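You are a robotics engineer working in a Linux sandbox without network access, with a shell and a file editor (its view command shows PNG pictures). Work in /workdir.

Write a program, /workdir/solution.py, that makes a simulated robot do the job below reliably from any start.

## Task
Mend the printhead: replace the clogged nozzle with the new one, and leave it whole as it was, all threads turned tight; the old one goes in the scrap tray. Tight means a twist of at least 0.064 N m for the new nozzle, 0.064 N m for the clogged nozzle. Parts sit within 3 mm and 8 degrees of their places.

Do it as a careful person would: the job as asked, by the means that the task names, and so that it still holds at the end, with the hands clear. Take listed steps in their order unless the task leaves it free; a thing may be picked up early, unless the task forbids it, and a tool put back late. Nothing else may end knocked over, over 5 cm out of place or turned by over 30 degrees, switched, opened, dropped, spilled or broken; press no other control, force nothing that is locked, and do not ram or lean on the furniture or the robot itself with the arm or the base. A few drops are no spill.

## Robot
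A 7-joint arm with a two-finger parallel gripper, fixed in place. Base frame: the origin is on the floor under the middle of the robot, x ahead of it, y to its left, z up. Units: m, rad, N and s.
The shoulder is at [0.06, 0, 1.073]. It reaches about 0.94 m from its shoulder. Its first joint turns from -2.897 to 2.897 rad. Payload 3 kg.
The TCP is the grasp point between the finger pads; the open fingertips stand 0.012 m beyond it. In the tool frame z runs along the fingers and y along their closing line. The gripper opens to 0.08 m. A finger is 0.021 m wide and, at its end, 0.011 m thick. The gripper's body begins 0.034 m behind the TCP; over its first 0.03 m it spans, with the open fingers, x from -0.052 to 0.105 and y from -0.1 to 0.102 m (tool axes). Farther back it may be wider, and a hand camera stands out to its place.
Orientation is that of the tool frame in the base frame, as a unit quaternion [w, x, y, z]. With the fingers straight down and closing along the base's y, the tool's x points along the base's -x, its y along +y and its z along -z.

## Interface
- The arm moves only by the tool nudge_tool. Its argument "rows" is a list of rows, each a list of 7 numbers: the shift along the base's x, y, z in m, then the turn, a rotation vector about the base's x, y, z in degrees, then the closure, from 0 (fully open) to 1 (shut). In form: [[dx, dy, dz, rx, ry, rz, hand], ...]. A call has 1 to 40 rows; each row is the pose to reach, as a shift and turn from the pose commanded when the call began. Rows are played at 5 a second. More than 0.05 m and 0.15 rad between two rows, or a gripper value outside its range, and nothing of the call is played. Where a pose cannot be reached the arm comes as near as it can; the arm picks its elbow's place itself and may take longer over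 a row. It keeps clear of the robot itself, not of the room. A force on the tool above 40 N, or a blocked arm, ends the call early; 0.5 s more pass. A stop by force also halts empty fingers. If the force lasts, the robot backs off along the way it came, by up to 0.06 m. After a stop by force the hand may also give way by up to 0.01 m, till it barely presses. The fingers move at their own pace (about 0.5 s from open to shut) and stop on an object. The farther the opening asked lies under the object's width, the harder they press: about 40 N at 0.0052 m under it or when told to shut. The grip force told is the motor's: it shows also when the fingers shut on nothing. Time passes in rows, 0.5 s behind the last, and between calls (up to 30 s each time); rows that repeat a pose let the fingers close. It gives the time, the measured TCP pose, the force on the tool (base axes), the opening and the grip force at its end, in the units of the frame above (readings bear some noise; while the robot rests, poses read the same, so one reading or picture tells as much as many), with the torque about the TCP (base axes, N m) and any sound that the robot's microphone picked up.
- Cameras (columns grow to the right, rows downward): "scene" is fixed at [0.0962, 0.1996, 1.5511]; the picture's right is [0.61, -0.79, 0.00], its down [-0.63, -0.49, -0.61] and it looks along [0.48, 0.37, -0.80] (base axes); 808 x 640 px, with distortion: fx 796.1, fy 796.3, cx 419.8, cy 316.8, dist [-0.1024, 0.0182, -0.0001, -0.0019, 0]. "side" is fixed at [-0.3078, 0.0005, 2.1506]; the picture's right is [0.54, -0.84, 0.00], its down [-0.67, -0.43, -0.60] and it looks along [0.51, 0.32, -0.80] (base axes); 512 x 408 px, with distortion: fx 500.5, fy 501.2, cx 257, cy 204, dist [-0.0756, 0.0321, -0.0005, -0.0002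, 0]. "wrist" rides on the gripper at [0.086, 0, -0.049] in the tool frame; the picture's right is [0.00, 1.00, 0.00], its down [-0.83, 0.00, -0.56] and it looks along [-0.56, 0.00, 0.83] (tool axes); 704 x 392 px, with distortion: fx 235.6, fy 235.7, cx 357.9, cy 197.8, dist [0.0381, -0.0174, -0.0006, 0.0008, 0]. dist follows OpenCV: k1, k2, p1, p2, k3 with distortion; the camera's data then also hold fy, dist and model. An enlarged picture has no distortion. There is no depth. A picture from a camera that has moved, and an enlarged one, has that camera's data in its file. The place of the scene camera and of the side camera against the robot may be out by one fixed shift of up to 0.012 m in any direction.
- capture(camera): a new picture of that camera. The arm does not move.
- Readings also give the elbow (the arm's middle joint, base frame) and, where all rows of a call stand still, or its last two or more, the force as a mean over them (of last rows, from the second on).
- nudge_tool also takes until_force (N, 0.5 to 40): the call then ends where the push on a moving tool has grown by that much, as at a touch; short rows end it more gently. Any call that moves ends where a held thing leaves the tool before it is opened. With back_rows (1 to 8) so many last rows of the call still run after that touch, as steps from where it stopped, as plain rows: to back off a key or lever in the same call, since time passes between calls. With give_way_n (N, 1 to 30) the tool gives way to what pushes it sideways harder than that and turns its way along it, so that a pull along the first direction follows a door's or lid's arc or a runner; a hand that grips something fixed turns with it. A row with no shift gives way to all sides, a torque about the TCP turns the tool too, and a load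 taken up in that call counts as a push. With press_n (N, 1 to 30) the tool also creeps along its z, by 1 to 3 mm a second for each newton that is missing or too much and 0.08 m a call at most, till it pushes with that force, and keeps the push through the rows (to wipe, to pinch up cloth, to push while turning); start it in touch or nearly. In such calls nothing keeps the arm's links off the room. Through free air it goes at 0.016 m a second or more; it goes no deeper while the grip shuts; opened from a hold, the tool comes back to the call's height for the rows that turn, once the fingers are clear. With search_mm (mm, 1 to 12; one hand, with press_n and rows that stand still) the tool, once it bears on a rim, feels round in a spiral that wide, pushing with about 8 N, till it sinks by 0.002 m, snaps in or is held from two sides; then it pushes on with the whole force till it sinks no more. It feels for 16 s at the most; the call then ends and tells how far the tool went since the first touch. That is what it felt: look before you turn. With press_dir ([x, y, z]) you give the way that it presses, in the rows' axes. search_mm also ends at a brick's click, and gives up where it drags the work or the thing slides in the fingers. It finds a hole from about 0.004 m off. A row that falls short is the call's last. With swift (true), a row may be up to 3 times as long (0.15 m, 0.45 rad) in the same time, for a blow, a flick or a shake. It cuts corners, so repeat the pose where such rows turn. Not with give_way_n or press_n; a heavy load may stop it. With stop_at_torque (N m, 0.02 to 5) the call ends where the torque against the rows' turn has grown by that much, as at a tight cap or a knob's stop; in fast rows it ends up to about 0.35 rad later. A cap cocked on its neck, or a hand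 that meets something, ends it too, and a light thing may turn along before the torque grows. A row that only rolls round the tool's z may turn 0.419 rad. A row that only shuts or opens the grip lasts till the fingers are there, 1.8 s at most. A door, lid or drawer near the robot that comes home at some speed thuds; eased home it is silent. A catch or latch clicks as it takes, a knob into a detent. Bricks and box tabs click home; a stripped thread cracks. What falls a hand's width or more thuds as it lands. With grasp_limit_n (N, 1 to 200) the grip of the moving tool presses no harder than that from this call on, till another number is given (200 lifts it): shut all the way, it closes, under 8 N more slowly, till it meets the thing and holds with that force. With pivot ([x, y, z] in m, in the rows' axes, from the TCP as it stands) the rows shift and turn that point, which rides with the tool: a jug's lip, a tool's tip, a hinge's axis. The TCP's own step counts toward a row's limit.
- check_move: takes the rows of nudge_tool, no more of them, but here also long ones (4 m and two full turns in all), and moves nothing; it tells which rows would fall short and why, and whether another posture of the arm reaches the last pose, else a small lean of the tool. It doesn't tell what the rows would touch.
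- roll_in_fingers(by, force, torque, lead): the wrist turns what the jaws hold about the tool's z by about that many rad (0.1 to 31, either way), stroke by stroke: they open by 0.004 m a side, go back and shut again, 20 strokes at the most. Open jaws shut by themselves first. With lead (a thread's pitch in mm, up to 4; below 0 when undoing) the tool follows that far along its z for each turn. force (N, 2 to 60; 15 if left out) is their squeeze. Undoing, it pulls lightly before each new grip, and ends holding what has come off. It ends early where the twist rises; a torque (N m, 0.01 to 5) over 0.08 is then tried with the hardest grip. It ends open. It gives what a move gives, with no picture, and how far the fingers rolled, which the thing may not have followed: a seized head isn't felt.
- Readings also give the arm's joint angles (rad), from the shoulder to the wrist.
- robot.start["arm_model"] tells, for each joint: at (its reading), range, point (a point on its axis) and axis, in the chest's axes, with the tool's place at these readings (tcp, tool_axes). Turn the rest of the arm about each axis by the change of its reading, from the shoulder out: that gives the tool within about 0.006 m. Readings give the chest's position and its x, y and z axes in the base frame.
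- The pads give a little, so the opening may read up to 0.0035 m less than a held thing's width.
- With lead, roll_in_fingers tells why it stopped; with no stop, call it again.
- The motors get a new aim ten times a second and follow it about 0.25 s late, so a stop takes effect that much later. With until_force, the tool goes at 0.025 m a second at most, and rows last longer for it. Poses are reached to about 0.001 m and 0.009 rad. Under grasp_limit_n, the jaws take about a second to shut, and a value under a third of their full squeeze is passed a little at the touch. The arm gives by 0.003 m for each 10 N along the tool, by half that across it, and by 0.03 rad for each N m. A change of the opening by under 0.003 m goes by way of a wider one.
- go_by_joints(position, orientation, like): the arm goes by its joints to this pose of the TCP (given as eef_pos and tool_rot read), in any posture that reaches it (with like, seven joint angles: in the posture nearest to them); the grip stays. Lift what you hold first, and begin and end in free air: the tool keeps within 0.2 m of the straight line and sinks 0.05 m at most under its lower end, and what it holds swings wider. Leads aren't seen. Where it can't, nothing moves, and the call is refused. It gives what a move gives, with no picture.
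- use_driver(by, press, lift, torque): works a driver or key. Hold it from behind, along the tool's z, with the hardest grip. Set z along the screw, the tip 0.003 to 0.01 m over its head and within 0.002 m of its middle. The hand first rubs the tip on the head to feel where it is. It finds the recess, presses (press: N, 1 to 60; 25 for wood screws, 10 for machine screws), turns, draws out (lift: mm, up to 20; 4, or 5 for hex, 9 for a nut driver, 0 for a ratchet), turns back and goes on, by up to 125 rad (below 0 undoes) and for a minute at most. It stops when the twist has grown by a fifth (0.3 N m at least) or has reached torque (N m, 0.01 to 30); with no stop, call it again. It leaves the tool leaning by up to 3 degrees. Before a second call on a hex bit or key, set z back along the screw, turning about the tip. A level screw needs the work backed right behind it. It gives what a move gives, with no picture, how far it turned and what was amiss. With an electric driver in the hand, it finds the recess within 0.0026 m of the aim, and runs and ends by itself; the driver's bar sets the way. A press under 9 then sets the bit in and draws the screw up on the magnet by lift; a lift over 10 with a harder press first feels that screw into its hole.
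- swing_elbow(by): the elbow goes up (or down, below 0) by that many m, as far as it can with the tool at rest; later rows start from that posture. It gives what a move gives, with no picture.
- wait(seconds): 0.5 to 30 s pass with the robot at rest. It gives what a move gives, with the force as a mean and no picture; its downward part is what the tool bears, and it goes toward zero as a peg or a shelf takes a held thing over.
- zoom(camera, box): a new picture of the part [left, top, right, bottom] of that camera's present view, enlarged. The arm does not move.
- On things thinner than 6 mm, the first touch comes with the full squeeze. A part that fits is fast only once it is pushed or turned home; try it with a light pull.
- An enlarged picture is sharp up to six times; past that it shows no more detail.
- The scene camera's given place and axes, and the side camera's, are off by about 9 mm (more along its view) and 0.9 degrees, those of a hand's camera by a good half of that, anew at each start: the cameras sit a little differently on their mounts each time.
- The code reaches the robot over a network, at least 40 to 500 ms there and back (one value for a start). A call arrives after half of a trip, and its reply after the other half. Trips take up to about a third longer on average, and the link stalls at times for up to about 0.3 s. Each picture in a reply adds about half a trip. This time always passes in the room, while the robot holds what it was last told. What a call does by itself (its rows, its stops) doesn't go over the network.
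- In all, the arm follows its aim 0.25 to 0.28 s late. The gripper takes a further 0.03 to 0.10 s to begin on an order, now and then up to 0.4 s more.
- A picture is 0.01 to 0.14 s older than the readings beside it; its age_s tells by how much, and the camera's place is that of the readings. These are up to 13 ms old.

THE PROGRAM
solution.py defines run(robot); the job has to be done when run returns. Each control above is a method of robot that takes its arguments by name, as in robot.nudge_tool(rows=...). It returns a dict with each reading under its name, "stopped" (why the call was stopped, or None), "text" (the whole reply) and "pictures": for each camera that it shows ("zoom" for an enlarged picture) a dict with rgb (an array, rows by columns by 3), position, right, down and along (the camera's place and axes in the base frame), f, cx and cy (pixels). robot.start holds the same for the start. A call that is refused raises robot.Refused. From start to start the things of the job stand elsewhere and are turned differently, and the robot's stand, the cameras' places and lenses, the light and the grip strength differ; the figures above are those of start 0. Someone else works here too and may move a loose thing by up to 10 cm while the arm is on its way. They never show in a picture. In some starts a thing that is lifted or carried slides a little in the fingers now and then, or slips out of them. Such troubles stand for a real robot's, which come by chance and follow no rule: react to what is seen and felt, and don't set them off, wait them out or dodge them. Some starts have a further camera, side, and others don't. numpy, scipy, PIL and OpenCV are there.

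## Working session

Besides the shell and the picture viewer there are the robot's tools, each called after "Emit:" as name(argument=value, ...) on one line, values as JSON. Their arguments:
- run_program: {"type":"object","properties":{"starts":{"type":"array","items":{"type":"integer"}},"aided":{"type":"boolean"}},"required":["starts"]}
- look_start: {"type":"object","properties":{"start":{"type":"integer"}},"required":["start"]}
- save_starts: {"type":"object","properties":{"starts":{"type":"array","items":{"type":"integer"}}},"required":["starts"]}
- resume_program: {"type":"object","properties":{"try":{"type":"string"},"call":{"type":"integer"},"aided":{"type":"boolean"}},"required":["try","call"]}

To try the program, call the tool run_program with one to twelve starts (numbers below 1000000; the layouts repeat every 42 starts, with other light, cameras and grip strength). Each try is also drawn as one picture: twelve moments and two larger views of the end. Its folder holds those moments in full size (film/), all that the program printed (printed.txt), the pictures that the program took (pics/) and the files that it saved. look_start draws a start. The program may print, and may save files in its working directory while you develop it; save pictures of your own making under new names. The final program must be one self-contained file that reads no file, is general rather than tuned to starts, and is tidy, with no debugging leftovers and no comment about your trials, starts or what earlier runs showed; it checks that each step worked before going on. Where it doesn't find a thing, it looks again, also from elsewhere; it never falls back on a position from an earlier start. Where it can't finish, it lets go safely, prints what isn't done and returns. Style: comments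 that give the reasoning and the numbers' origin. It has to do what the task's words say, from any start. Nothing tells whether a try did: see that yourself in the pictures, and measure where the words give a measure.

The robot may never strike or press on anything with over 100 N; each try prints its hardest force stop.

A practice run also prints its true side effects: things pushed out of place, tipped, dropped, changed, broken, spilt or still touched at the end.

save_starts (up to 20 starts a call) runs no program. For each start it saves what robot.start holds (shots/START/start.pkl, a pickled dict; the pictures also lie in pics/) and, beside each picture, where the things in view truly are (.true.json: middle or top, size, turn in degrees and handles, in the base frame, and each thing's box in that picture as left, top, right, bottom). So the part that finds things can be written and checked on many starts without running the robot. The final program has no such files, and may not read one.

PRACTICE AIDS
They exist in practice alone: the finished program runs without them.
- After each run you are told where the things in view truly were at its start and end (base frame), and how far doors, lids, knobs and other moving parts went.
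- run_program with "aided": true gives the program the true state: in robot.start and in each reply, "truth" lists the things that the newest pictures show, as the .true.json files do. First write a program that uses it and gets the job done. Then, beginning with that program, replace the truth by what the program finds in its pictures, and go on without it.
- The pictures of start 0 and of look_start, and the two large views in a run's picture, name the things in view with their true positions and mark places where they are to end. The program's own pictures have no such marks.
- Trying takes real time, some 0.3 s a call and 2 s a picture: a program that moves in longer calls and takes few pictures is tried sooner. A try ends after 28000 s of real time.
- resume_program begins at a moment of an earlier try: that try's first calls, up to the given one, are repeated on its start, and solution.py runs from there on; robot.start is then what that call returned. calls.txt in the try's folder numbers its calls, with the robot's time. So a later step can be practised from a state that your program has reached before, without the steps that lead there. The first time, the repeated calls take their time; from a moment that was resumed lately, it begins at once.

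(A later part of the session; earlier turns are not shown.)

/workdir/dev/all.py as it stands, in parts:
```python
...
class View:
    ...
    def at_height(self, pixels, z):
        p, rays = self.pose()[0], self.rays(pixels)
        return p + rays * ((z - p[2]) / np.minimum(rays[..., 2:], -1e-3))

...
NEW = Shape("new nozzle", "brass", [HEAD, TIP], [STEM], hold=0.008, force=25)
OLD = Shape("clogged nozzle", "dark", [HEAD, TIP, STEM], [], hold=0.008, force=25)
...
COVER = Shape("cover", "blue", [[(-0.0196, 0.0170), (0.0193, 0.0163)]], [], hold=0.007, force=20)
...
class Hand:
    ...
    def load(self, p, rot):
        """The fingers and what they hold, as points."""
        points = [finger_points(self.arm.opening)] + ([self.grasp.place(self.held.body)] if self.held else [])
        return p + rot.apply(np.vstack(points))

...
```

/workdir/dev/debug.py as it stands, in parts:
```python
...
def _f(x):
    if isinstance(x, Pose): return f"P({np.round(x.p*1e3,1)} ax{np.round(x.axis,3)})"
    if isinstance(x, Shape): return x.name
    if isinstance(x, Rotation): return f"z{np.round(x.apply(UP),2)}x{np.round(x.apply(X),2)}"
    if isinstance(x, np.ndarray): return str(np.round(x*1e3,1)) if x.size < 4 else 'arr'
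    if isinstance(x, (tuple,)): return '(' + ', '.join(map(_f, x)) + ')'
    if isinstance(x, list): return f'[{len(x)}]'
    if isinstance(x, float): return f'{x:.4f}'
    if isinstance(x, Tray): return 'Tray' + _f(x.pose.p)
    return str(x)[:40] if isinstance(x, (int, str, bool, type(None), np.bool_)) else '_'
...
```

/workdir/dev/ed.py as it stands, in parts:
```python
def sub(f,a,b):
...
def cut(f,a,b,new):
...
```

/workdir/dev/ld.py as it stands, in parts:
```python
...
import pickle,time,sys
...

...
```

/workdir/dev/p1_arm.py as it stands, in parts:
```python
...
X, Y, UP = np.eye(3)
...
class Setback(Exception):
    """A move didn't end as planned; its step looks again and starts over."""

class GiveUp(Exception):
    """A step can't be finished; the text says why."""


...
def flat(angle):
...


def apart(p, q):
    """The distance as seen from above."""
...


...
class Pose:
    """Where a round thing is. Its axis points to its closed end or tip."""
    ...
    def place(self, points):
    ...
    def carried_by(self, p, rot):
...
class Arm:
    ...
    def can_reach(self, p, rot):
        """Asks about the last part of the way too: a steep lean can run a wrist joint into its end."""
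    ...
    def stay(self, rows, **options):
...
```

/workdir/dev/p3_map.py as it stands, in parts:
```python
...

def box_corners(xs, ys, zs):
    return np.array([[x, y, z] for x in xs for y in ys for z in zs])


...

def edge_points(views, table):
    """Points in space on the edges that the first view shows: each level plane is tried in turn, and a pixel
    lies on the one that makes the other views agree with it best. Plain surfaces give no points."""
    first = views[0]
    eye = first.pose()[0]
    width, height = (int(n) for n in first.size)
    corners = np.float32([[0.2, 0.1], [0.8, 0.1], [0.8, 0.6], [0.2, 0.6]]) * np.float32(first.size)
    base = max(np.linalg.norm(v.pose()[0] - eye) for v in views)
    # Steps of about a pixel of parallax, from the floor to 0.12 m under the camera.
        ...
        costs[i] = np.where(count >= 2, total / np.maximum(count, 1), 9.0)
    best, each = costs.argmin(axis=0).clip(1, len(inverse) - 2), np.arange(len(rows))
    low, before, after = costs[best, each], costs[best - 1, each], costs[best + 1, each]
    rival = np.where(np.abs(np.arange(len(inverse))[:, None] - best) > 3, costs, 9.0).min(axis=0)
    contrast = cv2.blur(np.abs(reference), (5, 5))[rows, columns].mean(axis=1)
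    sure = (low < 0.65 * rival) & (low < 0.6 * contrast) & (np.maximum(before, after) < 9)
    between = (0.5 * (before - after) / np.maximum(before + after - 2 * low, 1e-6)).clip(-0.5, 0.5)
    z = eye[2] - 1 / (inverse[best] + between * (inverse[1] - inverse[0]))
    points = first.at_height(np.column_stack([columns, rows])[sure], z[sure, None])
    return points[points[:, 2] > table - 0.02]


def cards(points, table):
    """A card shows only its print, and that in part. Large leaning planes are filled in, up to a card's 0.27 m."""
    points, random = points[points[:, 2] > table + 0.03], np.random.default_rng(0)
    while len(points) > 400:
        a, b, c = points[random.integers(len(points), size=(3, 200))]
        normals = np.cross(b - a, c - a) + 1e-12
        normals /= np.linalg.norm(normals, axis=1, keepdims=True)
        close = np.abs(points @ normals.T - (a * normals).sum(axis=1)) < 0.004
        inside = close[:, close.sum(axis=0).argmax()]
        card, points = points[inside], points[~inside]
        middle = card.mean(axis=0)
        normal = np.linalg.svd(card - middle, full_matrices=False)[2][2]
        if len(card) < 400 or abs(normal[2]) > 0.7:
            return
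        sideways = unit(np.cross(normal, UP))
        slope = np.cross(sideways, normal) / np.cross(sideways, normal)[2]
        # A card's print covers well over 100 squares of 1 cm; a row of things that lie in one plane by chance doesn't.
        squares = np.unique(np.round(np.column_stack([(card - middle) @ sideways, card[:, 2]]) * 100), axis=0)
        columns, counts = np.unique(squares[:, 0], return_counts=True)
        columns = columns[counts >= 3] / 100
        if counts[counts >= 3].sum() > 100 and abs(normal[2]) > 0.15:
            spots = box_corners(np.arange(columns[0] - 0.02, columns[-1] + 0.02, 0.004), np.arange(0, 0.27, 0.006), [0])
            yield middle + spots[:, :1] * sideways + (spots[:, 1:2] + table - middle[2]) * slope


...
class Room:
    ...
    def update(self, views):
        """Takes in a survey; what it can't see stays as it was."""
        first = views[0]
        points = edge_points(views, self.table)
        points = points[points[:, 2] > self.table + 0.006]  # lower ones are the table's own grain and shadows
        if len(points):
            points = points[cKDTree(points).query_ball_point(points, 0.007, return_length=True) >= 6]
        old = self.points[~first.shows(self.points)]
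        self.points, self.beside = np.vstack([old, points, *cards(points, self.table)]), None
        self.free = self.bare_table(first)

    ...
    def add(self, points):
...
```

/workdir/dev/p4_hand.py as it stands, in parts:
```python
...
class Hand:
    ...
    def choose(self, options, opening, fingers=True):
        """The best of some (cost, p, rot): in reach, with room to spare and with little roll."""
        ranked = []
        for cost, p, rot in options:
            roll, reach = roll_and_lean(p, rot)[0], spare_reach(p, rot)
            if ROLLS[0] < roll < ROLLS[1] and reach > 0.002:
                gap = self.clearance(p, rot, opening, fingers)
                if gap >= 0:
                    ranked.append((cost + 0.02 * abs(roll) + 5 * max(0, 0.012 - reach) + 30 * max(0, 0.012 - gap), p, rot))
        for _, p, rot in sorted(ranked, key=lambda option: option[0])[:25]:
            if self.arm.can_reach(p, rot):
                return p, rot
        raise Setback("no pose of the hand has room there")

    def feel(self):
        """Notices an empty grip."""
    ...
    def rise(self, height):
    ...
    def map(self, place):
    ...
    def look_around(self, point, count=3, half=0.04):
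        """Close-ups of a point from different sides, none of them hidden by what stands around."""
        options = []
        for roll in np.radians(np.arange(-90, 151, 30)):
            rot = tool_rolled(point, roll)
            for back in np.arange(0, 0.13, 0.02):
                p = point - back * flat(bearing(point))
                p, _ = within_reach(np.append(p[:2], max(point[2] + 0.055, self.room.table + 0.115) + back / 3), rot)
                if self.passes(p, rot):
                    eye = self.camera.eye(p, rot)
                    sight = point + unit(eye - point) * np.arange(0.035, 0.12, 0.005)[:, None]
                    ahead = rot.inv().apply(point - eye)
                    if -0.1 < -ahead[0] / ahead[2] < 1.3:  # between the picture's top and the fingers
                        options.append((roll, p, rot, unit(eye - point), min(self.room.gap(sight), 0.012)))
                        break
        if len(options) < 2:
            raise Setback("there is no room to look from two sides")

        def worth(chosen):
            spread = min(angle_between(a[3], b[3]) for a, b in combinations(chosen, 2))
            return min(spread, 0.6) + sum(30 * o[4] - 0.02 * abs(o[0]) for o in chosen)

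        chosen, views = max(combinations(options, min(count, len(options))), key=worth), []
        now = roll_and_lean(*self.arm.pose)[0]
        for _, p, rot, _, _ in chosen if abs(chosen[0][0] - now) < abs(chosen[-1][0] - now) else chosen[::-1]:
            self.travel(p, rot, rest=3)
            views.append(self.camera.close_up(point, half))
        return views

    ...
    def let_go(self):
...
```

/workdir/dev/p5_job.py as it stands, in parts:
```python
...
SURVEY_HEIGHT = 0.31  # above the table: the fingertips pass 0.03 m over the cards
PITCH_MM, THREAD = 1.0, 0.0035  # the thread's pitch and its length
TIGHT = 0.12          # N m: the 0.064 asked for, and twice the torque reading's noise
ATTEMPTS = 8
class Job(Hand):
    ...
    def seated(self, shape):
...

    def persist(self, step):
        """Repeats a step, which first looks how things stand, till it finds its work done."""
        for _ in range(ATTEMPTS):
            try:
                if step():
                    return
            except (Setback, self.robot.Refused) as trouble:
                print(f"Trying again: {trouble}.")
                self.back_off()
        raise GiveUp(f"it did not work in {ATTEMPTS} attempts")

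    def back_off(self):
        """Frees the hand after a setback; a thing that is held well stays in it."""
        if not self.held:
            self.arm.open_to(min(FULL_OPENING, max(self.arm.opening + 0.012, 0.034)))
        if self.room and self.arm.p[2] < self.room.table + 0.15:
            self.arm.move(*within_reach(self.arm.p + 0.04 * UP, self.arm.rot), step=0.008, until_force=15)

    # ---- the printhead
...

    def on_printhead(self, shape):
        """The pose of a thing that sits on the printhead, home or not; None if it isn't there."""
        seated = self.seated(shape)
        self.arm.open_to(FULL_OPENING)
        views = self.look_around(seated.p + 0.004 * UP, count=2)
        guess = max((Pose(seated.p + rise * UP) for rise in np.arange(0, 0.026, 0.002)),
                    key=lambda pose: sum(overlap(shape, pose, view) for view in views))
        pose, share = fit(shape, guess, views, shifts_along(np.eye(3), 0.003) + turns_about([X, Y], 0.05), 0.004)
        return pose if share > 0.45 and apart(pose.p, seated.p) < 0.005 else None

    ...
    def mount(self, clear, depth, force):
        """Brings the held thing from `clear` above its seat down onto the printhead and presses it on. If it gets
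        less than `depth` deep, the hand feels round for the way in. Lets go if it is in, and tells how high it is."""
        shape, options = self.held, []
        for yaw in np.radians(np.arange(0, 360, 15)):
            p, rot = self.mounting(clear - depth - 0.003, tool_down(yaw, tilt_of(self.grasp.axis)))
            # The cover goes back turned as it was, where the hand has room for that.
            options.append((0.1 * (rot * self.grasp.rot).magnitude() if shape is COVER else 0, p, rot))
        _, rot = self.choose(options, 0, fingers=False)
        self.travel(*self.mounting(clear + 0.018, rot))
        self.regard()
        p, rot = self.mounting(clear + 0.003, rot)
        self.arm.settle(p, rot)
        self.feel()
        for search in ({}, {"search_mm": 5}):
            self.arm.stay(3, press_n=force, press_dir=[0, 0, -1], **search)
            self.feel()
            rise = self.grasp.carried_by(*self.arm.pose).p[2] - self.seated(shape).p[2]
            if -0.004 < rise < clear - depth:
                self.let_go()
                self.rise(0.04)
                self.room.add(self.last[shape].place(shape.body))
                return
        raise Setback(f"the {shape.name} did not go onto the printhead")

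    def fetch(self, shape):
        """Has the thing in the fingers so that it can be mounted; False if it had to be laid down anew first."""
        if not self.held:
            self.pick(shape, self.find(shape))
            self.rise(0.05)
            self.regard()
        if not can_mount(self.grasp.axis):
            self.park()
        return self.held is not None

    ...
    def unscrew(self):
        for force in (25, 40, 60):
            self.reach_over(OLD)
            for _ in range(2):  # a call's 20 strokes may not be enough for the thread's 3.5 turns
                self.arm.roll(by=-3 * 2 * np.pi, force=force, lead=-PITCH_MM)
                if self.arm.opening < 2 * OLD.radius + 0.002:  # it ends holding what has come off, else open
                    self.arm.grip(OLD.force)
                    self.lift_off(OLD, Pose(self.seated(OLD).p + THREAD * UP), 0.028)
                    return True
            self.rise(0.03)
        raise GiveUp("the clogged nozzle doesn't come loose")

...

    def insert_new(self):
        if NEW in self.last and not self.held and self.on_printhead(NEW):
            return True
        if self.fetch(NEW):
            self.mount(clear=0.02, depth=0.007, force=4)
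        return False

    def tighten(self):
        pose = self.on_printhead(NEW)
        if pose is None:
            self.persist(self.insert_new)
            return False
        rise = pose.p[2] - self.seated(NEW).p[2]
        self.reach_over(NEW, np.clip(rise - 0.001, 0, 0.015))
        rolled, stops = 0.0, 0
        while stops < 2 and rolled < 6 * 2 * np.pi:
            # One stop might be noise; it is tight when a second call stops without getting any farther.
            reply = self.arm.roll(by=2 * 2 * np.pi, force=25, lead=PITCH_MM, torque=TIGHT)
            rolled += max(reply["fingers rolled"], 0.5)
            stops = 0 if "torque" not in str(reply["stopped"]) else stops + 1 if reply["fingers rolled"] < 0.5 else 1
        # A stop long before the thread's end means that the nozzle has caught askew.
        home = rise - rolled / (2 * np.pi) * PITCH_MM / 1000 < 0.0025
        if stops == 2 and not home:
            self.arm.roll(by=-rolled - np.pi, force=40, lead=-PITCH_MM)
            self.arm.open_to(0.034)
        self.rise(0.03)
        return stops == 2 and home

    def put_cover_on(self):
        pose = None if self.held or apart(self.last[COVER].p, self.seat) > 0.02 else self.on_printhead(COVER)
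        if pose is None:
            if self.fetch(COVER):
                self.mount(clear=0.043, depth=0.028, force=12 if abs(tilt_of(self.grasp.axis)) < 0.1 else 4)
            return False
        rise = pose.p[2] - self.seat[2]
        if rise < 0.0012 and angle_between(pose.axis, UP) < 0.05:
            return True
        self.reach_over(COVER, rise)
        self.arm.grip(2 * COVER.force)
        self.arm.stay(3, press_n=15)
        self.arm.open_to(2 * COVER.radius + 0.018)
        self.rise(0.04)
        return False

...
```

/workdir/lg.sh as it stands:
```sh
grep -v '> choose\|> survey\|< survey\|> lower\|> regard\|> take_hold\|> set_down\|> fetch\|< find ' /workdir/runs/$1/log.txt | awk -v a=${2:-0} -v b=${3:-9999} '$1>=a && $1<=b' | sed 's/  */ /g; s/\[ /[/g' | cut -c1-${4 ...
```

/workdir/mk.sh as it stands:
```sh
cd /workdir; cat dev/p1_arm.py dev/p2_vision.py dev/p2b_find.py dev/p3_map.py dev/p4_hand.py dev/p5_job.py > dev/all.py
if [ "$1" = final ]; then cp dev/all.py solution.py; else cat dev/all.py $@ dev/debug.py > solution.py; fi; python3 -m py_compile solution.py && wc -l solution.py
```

```bash
cd /workdir; sh lg.sh 017_start1 0 420 170 | grep -v '< choose\|< lower\|~' | awk '$1>40' | head -120; ls runs/017_start1/*.np*
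cat > dev/mv.py <<'E'
import numpy as np, cv2, sys, glob
def show(pts,seat,w=600,scale=1000):
    im=np.zeros((w,w,3),np.uint8); o=np.argsort(pts[:,2]); pts=pts[o]
    h=np.clip((pts[:,2]-0.74)/0.3,0,1)**0.5; c=cv2.applyColorMap(np.uint8(h*255)[None],cv2.COLORMAP_JET)[0]
    for q,k in zip(pts,c): cv2.circle(im,(int(w/2-(q[1]-seat[1])*scale),int(w/2-(q[0]-seat[0])*scale)),1,[int(x) for x in k],-1)
    cv2.circle(im,(w//2,w//2),17,(255,255,255),1); return im
run=sys.argv[1]; seat=np.load(sorted(glob.glob(f'/workdir/runs/{run}/map*.npz'))[-1])['middle']; ims=[]
for n in sys.argv[2:]:
    d=np.load(f'/workdir/runs/{run}/{n}'+('.npz' if n.startswith('map') else '.npy')); im=show(d['points'] if n.startswith('map') else d,seat)
    cv2.putText(im,n,(5,20),0,0.6,(255,255,255),1); ims.append(im)
ims+=[ims[0]*0]*(len(ims)%2 if len(ims)>1 else 0)
cv2.imwrite('/workdir/c.png',np.vstack([np.hstack(ims[i:i+2]) for i in range(0,len(ims),2)]))
E
```

```text
 46 79 . nudge {'until_force': 3.5} -> [0.5297, 0.4563, 0.8335] F [-0.2, -0.6, -0.1] op 0.033 | 
 50 146 . roll_ {'by': -18.84955592153876, 'force': 25, 'lead': -1.0} -> [0.5302, 0.4561, 0.8378] F [0.0, -0.7, -0.4] op 0.0237 -16.406 6 | 
 51 163 . roll_ {'by': -18.84955592153876, 'force': 25, 'lead': -1.0} -> [0.5299, 0.4556, 0.8428] F [0.3, 0.2, 0.6] op 0.0146 -3.142 2 | it has come off its thread and is
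 52 164 . nudge {'grasp_limit_n': 25} -> [0.5299, 0.4556, 0.8427] F [-0.7, 2.0, -0.1] op 0.0147 | 
 52 164 grasp P([0.1 0. 13.6] ax[0.006 0.014 -1. ]) tilt 0.4 world P([530.1 455.8 829.1] ax[-0. 0. 1.]) ([0.53, 0.456, 0.821], 'tilt', 0, 'yaw', 0.0)
 53 166 < unscrew True
 53 166 > scrap_old
 53 166 > find_tray
 56 173 fit clogged nozzle 1 P([325.7 483.4 892.4] ax[-0.043 -0.042 0.998]) 0.49
 56 173 grasp P([2.3 -0. 7.2] ax[0.055 0.014 -0.998]) tilt 3.2 world P([325.7 483.4 892.4] ax[-0.043 -0.042 0.998]) ([0.327, 0.485, 0.885], 'tilt', 1, 'yaw', -164.0)
 60 180 . nudge {'until_force': 2.5} -> [0.3607, 0.5423, 0.7751] F [-0.8, -1.5, 1.0] op 0.0147 | stopped in row 12: the force on the tool changed by as much 
 62 184 < scrap_old False
 62 184 > scrap_old
 62 184 > find clogged nozzle
 72 194 > inspect clogged nozzle [362.6 559.2 748.9]
 72 194 ! inspect Setback('there is no room to look from two sides')
 72 194 ! find Setback('there is no room to look from two sides')
 72 194 ! scrap_old Setback('there is no room to look from two sides')
 73 202 > scrap_old
 73 202 > find clogged nozzle
 83 210 > inspect clogged nozzle [362. 558.7 750. ]
 83 210 ! inspect Setback('there is no room to look from two sides')
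 83 210 ! find Setback('there is no room to look from two sides')
 83 210 ! scrap_old Setback('there is no room to look from two sides')
 84 220 > scrap_old
 84 220 > find clogged nozzle
 94 229 > inspect clogged nozzle [361.8 558.5 749.9]
100 258 fit clogged nozzle 3 P([360.8 558.5 752.4] ax[0.007 1. 0.006]) 0.64
100 258 fit clogged nozzle 3 P([361.2 558.6 751.6] ax[-0.046 0.995 0.089]) 0.49
100 258 fit clogged nozzle 3 P([361.7 558.8 749.2] ax[-0.17 0.076 0.983]) 0.17
100 258 < inspect P([360.8 558.5 752.4] ax[0.007 1. 0.006])
100 258 truth ([0.361, 0.553, 0.752], 'tilt', 90, 'yaw', 180.0)
100 258 > find_tray
102 267 < scrap_old True
102 267 > insert_new
102 267 > find new nozzle
112 278 > inspect new nozzle [340.4 451.2 765.2]
112 278 ! inspect Setback('there is no room to look from two sides')
112 278 ! find Setback('there is no room to look from two sides')
112 278 ! fetch Setback('there is no room to look from two sides')
112 278 ! insert_new Setback('there is no room to look from two sides')
113 286 > insert_new
113 286 > find new nozzle
123 295 > inspect new nozzle [340.3 451.4 765.2]
129 320 fit new nozzle 3 P([339.8 450.9 766.1] ax[-0.009 -0.019 1. ]) 0.77
129 320 fit new nozzle 3 P([339.8 450.8 766.1] ax[0.009 -0.034 0.999]) 0.69
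129 320 fit new nozzle 3 P([340.5 451.1 764.9] ax[0.917 0.368 -0.154]) 0.36
129 320 < inspect P([339.8 450.9 766.1] ax[0. 0. 1.])
129 320 truth ([0.34, 0.451, 0.76], 'tilt', 0, 'yaw', -110.0)
129 320 > pick new nozzle P([339.8 450.9 766.1] ax[0. 0. 1.])
134 330 fit new nozzle 1 P([339.7 451. 766.1] ax[0. 0. 1.]) 0.83
136 334 . nudge {'until_force': 3.5} -> [0.3404, 0.4503, 0.7736] F [0.0, 0.5, -0.3] op 0.0329 | 
140 338 . nudge {'grasp_limit_n': 25} -> [0.3398, 0.4517, 0.7757] F [-0.4, -0.2, 0.3] op 0.0147 | 
140 338 grasp P([0.2 0. 9.6] ax[0. 0.002 -1. ]) tilt 0.0 world P([340. 451.6 766.1] ax[0. 0. 1.]) ([0.34, 0.452, 0.761], 'tilt', 0, 'yaw', -111.0)
142 340 fit new nozzle 1 P([341. 450.2 817.5] ax[-0.045 0.012 0.999]) 0.6
142 340 grasp P([0.2 0. 9.6] ax[0. 0.002 -1. ]) tilt 0.0 world P([340.1 450.4 816.1] ax[0. 0. 1.]) ([0.34, 0.45, 0.811], 'tilt', 0, 'yaw', -111.0)
142 340 < fetch True
142 340 > mount
145 349 fit new nozzle 1 P([529.8 456.6 864.8] ax[-0.048 -0.031 0.998]) 0.53
145 349 grasp P([0.2 0. 9.6] ax[0. 0.002 -1. ]) tilt 0.0 world P([529.3 456.3 863.6] ax[0.005 -0.001 1. ]) ([0.529, 0.456, 0.859], 'tilt', 0, 'yaw', -66.0)
147 351 . nudge {'press_n': 4, 'press_dir': [0, 0, -1]} -> [0.5304, 0.4552, 0.8527] F [0.6, -1.2, -0.5] op 0.0147 | 
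148 358 . nudge {'press_n': 4, 'press_dir': [0, 0, -1], 'search_mm': 5} -> [0.5299, 0.4555, 0.8381] F [-0.1, 0.1, 0.8] op 0.0147 | stopped in row 3: it sank and bears aga
150 360 < insert_new False
150 360 > insert_new
150 360 > on_printhead new nozzle
155 376 fit new nozzle 2 P([529.9 455.7 829.3] ax[0.009 0.01 1. ]) 0.91
155 376 < on_printhead P([529.9 455.7 829.3] ax[0.009 0.01 1. ])
155 376 < insert_new True
155 376 > tighten
155 376 > on_printhead new nozzle
160 386 fit new nozzle 2 P([530.1 455.7 829.5] ax[0.009 0.009 1. ]) 0.95
160 386 < on_printhead P([530.1 455.7 829.5] ax[0.009 0.009 1. ])
160 386 > reach_over new nozzle 0.0028
160 386 ! choose Setback('no pose of the hand has room there')
160 386 ! reach_over Setback('no pose of the hand has room there')
160 386 ! tighten Setback('no pose of the hand has room there')
161 388 > tighten
161 388 > on_printhead new nozzle
166 397 fit new nozzle 2 P([530.1 455.8 829.4] ax[0.006 0.009 1. ]) 0.96
166 397 < on_printhead P([530.1 455.8 829.4] ax[0.006 0.009 1. ])
166 397 > reach_over new nozzle 0.0027
166 397 ! choose Setback('no pose of the hand has room there')
166 397 ! reach_over Setback('no pose of the hand has room there')
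166 397 ! tighten Setback('no pose of the hand has room there')
167 398 > tighten
167 398 > on_printhead new nozzle
172 408 fit new nozzle 2 P([530.1 455.8 829.3] ax[0.008 0.01 1. ]) 0.95
172 408 < on_printhead P([530.1 455.8 829.3] ax[0.008 0.01 1. ])
172 408 > reach_over new nozzle 0.0027
172 408 ! choose Setback('no pose of the hand has room there')
172 408 ! reach_over Setback('no pose of the hand has room there')
172 408 ! tighten Setback('no pose of the hand has room there')
173 409 > tighten
173 409 > on_printhead new nozzle
178 418 fit new nozzle 2 P([530.2 455.7 829.5] ax[0.009 0.009 1. ]) 0.96
178 418 < on_printhead P([530.2 455.7 829.5] ax[0.009 0.009 1. ])
178 418 > reach_over new nozzle 0.0029
178 418 ! choose Setback('no pose of the hand has room there')
178 418 ! reach_over Setback('no pose of the hand has room there')
178 418 ! tighten Setback('no pose of the hand has room there')
179 420 > tighten
179 420 > on_printhead new nozzle
184 429 fit new nozzle 2 P([530. 455.8 829.5] ax[0.008 0.009 1. ]) 0.95
184 429 < on_printhead P([530. 455.8 829.5] ax[0.008 0.009 1. ])
184 429 > reach_over new nozzle 0.0029
184 429 ! choose Setback('no pose of the hand has room there')
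184 429 ! reach_over Setback('no pose of the hand has room there')
184 429 ! tighten Setback('no pose of the hand has room there')
185 430 > tighten
185 430 > on_printhead new nozzle
190 439 fit new nozzle 2 P([530. 455.8 829.3] ax[0.009 0.009 1. ]) 0.96
190 439 < on_printhead P([530. 455.8 829.3] ax[0.009 0.009 1. ])
190 439 > reach_over new nozzle 0.0026
190 439 ! choose Setback('no pose of the hand has room there')
190 439 ! reach_over Setback('no pose of the hand has room there')
190 439 ! tighten Setback('no pose of the hand has room there')
191 441 > tighten
191 441 > on_printhead new nozzle
196 450 fit new nozzle 2 P([530.1 455.8 829.3] ax[0.006 0.005 1. ]) 0.97
196 450 < on_printhead P([530.1 455.8 829.3] ax[0.006 0.005 1. ])
runs/017_start1/map009.npz
runs/017_start1/map021.npz
runs/017_start1/map072.npz
runs/017_start1/map083.npz
runs/017_start1/map094.npz
runs/017_start1/map112.npz
runs/017_start1/map123.npz
runs/017_start1/room160.npy
runs/017_start1/room166.npy
runs/017_start1/room172.npy
runs/017_start1/room178.npy
runs/017_start1/room184.npy
runs/017_start1/room190.npy
runs/017_start1/room196.npy
runs/017_start1/room202.npy
```

```bash
cd /workdir; python3 dev/mv.py 017_start1 map021 map072 map112 room160
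```

```text
(no output)
```

View /workdir/c.png

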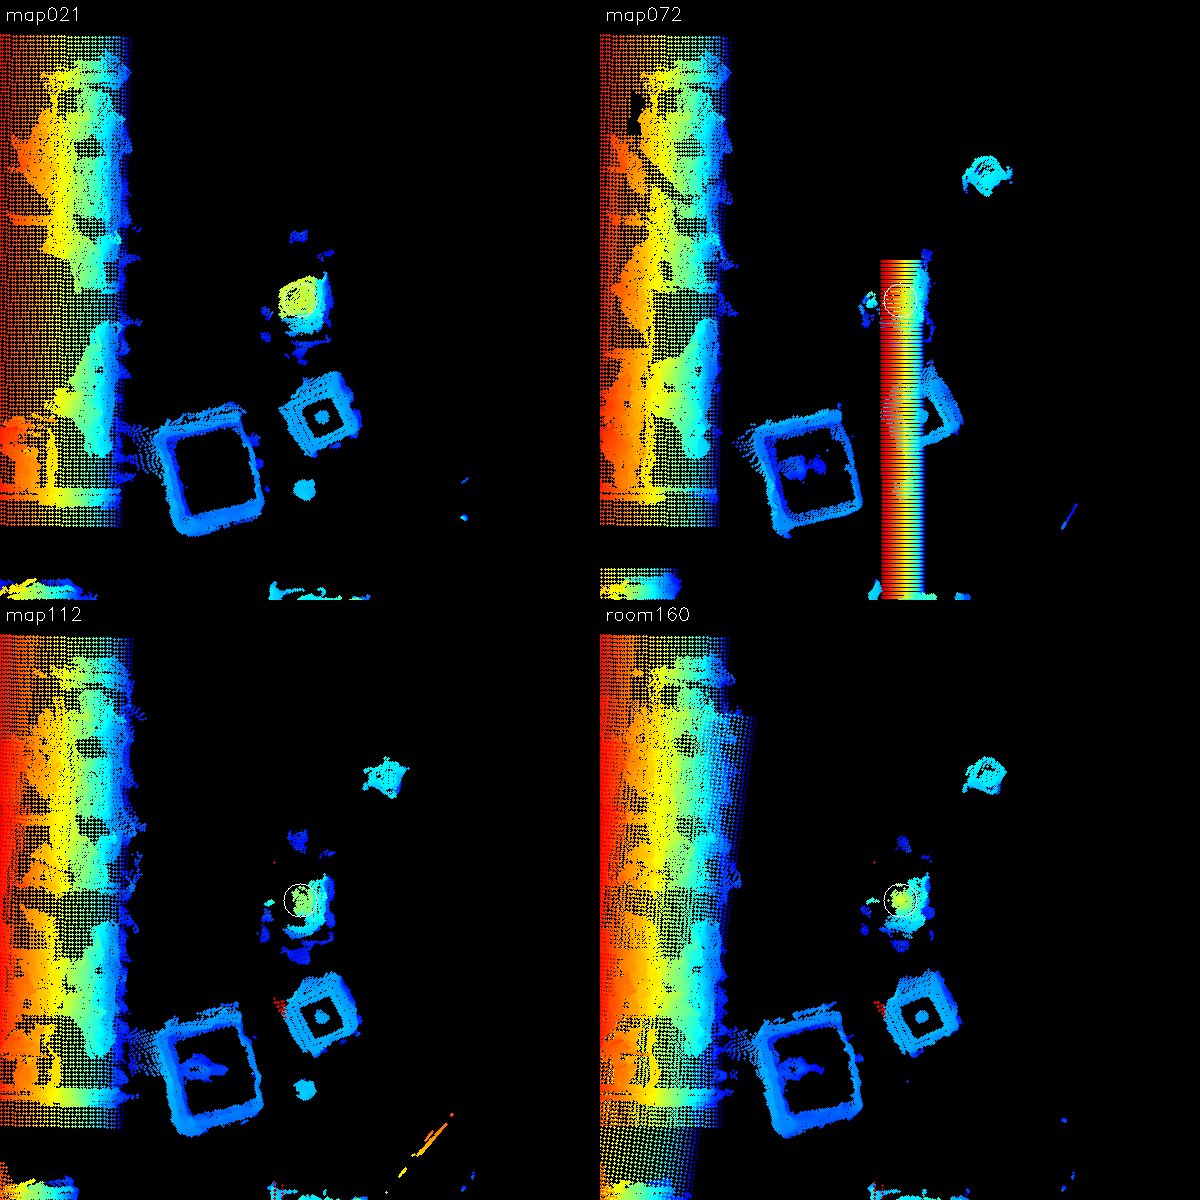

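```bash
cd /workdir; python3 - <<'E'
import json,glob,numpy as np
for s in range(30):
    T={}
    for f in glob.glob(f'shots/{s}/pics/*.true.json')+glob.glob(f'shots/{s}/*.true.json'):
        d=json.load(open(f)); d=d if isinstance(d,list) else d.get('things',d)
        for t in d:
            if 'centre' in t: T[t['name']]=t
    c=T.get('heater cover',{}).get('centre'); l=T.get('desk lamp',{})
    print(s,c,l.get('centre'),l.get('size'), sorted(set(n for n in T if 'finger' not in n and 'thumb' not in n)-{'heater cover','desk lamp','clogged nozzle','new nozzle','scrap tray','leaflet','nozzle block'}))
E
```

```text
0 [0.48, 0.556, 0.818] [0.68, -0.24, 1.128] [0.17, 0.374, 0.456] []
1 [0.53, 0.456, 0.818] None None []
2 [0.63, 0.556, 0.818] None None []
3 [0.58, 0.606, 0.818] None None []
4 [0.58, 0.556, 0.818] None None []
5 [0.48, 0.556, 0.818] None None []
6 [0.48, 0.556, 0.818] None None []
7 [0.53, 0.456, 0.818] None None []
8 [0.43, 0.506, 0.818] None None []
9 [0.53, 0.506, 0.818] None None []
10 [0.803, 0.054, 0.818] None None []
11 [0.58, 0.506, 0.818] None None []
12 [0.43, 0.556, 0.818] None None []
13 [0.43, 0.606, 0.818] None None []
14 [0.28, 0.506, 0.818] None None []
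15 [0.803, 0.124, 0.818] None None []
16 [0.48, 0.506, 0.818] None None []
17 [0.48, 0.606, 0.818] None None []
18 [0.733, -0.017, 0.818] None None ['printed robot hand']
19 [0.58, 0.456, 0.818] None None ['printed robot hand']
20 [0.53, 0.556, 0.818] None None []
21 [0.43, 0.556, 0.818] None None []
22 [0.58, 0.506, 0.818] None None []
23 [0.28, 0.506, 0.818] None None []
24 [0.53, 0.506, 0.818] None None []
25 [0.43, 0.606, 0.818] None None []
26 [0.58, 0.506, 0.818] None None []
27 [0.48, 0.606, 0.818] [0.68, -0.19, 1.128] [0.17, 0.374, 0.456] []
28 [0.63, 0.456, 0.818] None None []
29 [0.63, 0.556, 0.818] None None []
```

```bash
cd /workdir; python3 - <<'E'
exec(open('dev/ed.py').read())
cut('p3_map.py',"        # A card's print covers","            spots = box","""        # A card's print covers many squares of 1 cm above all the small things; things in a row by chance don't.
        squares = np.unique(np.round(np.column_stack([(card - middle) @ sideways, card[:, 2] - table]) * 100), axis=0)
        columns, counts = np.unique(squares[:, 0], return_counts=True)
        columns = columns[counts >= 3] / 100
        if np.count_nonzero(squares[:, 1] > 100 * SMALL_THINGS) > 25 and len(columns) and abs(normal[2]) > 0.15:
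""")
sub('p3_map.py',"def box_corners","SMALL_THINGS = 0.13  # all that stands on the table is lower than this, but for the cards\n\n\ndef box_corners")
sub('p3_map.py',"def cards(points, table):",'''def without_strays(points, table):
    """Mismatches give lone points, or thin streaks high in the air; the table's own grain gives very low ones."""
    points = points[points[:, 2] > table + 0.006]
    tree = cKDTree(points)
    high = points[:, 2] > table + SMALL_THINGS
    cubes = cKDTree(np.unique(np.round(points, 2), axis=0))
    keep = tree.query_ball_point(points, 0.007, return_length=True) >= 6
    keep[high] &= cubes.query_ball_point(points[high], 0.03, return_length=True) >= 16  # a streak fills about 10
    return points[keep]


def cards(points, table):''')
cut('p3_map.py',"        points = edge_points(views, self.table)\n","        old = self","        points = without_strays(edge_points(views, self.table), self.table)\n")
sub('p3_map.py',"    return points[points[:, 2] > table - 0.02]\n","    return points\n")
sub('p3_map.py',"    points = first.at_height(np.column_stack([columns, rows])[sure], z[sure, None])\n    return points\n","    return first.at_height(np.column_stack([columns, rows])[sure], z[sure, None])\n")
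sub('p3_map.py',"def edge_points(views, table):","def edge_points(views):")
sub('p3_map.py',"edge_points(views, self.table)","edge_points(views)")
sub('p1_arm.py','class GiveUp','''class NoRoom(Setback):
    """The map leaves the hand no room at a place. It may be out of date there."""

    def __init__(self, place):
        super().__init__("the hand has no room there")
        self.place = place


class GiveUp''')
sub('p4_hand.py',"""        ranked = []
        for cost, p, rot in options:""","""        ranked, p = [], self.room.middle
        for cost, p, rot in options:""")
sub('p4_hand.py',"""        for _, p, rot in sorted(ranked, key=lambda option: option[0])[:25]:
            if self.arm.can_reach(p, rot):
                return p, rot
        raise Setback("no pose of the hand has room there")""","""        for _, *pose in sorted(ranked, key=lambda option: option[0])[:25]:
            if self.arm.can_reach(*pose):
                return pose
        raise NoRoom(p)""")
sub('p4_hand.py','raise Setback("there is no room to look from two sides")','raise NoRoom(point)')
cut('p5_job.py','    def persist','    def back_off','''    def persist(self, step):
        """Repeats a step, which first looks how things stand, till it finds its work done."""
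        trouble = None
        for attempt in range(ATTEMPTS):
            try:
                if trouble:
                    print(f"Trying again: {trouble}.")
                    self.back_off()
                if isinstance(trouble, NoRoom):
                    self.map(trouble.place + 0.04 * flat(2.4 * attempt))  # from a new side each time
                trouble = None
                if step():
                    return
            except (Setback, self.robot.Refused) as error:
                trouble = error
        raise GiveUp(f"it did not work in {ATTEMPTS} attempts")

''')
sub('p5_job.py',"Pose(self.seated(OLD).p + THREAD * UP), 0.028)","Pose(self.arm.p - OLD.hold * UP), 0.028)")
sub('p5_job.py',"PITCH_MM, THREAD = 1.0, 0.0035  # the thread's pitch and its length","PITCH_MM = 1.0        # the thread rises 3.5 mm in its 3.5 turns")
cut('p5_job.py',"        for search in ({}","    def fetch","""        self.arm.stay(3, press_n=force, press_dir=[0, 0, -1], search_mm=5)
        self.feel()
        if not -0.004 < self.grasp.carried_by(*self.arm.pose).p[2] - self.seated(shape).p[2] < clear - depth:
            raise Setback(f"the {shape.name} did not go onto the printhead")
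        self.let_go()
        self.rise(0.04)
        self.room.add(self.last[shape].place(shape.body))

""")
cut('p5_job.py',"    def insert_new","    def tighten","""    def insert_new(self):
        if self.was_mounted(NEW) and self.on_printhead(NEW):
            return True
        if not self.fetch(NEW):
            return False
        self.mount(clear=0.02, depth=0.007, force=4)
        return True

""")
sub('p5_job.py',"    def on_printhead(self",'''    def was_mounted(self, shape):
        return not self.held and shape in self.last and apart(self.last[shape].p, self.seat) < 0.015

    def on_printhead(self''')
sub('p5_job.py',"pose = None if self.held or apart(self.last[COVER].p, self.seat) > 0.02 else self.on_printhead(COVER)","pose = self.on_printhead(COVER) if self.was_mounted(COVER) else None")
sub('debug.py',"isinstance(x, (tuple,))","isinstance(x, (tuple, list)) and len(x) == 2 and isinstance(x[1], Rotation)")
E
sh mk.sh; cat dev/t_room.py
```

```text
1477 solution.py
exec(open('dev/all.py').read()+open('dev/ld.py').read().split('\n',1)[1].replace("(d['open'],margin)","(d['open'])"))
for s in (0,2,3,5,6,10,14,15,16,17,23,25):
    L,lens,T,p=quick(s)
    V=[mk(d,lens) for d in L if d['tag']=='survey']
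    P=edge_points(V,.74); P=P[P[:,2]>.746]; P=P[cKDTree(P).query_ball_point(P,0.007,return_length=True)>=6]
    r=Room(p.p,.74); t=Tray.seen_in(V,r)
    print(s,[(np.round(c[0]-p.p,2).tolist(),np.round(c[-1]-p.p,2).tolist()) for c in cards(P,.74)], t and (t.pose.p, t.pose.rot.as_rotvec(degrees=True)[2].round()), [(x['top'],x['yaw']) for x in L[0]['truth'] if 'top' in x])
```

```bash
cd /workdir; sed -i 's/P=edge_points(V,.74).*/P0=edge_points(V); P=without_strays(P0,.74); print(len(P0),len(P),end=" ")/; s/, t and (t.pose.*$/)/' dev/t_room.py; time python3 dev/t_room.py
```

```text
38964 29258 0 [([0.32, 0.05, -0.08], [-0.12, 0.27, 0.19])]
40365 30759 2 [([0.22, 0.16, -0.08], [-0.25, 0.32, 0.19])]
33899 23354 3 [([0.37, 0.19, -0.08], [-0.11, 0.29, 0.19])]
35378 25522 5 [([-0.2, 0.18, -0.08], [0.28, 0.34, 0.19])]
32896 22854 6 [([-0.41, 0.22, -0.08], [0.31, 0.36, 0.19])]
34828 24761 10 [([0.29, -0.04, -0.08], [0.09, 0.42, 0.19]), ([-0.11, 0.42, -0.08], [0.4, 0.08, 0.19])]
40040 29590 14 [([-0.17, 0.16, -0.08], [0.3, 0.32, 0.19]), ([-0.43, 0.22, -0.08], [-0.26, 0.37, 0.19])]
36607 25281 15 [([-0.14, 0.45, -0.08], [0.47, 0.03, 0.19])]
36830 27353 16 [([0.27, 0.2, -0.08], [-0.22, 0.33, 0.19])]
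38827 29149 17 [([-0.24, 0.18, -0.08], [0.24, 0.32, 0.19]), ([-0.43, 0.23, -0.08], [0.25, 0.32, 0.19])]
42785 32603 23 [([-0.46, 0.22, -0.08], [0.24, 0.33, 0.19]), ([0.25, 0.18, -0.08], [-0.24, 0.32, 0.19])]
40513 31271 25 [([-0.24, 0.2, -0.08], [0.25, 0.32, 0.19])]
real	1m17.713s
user	1m29.162s
sys	0m8.608s
```

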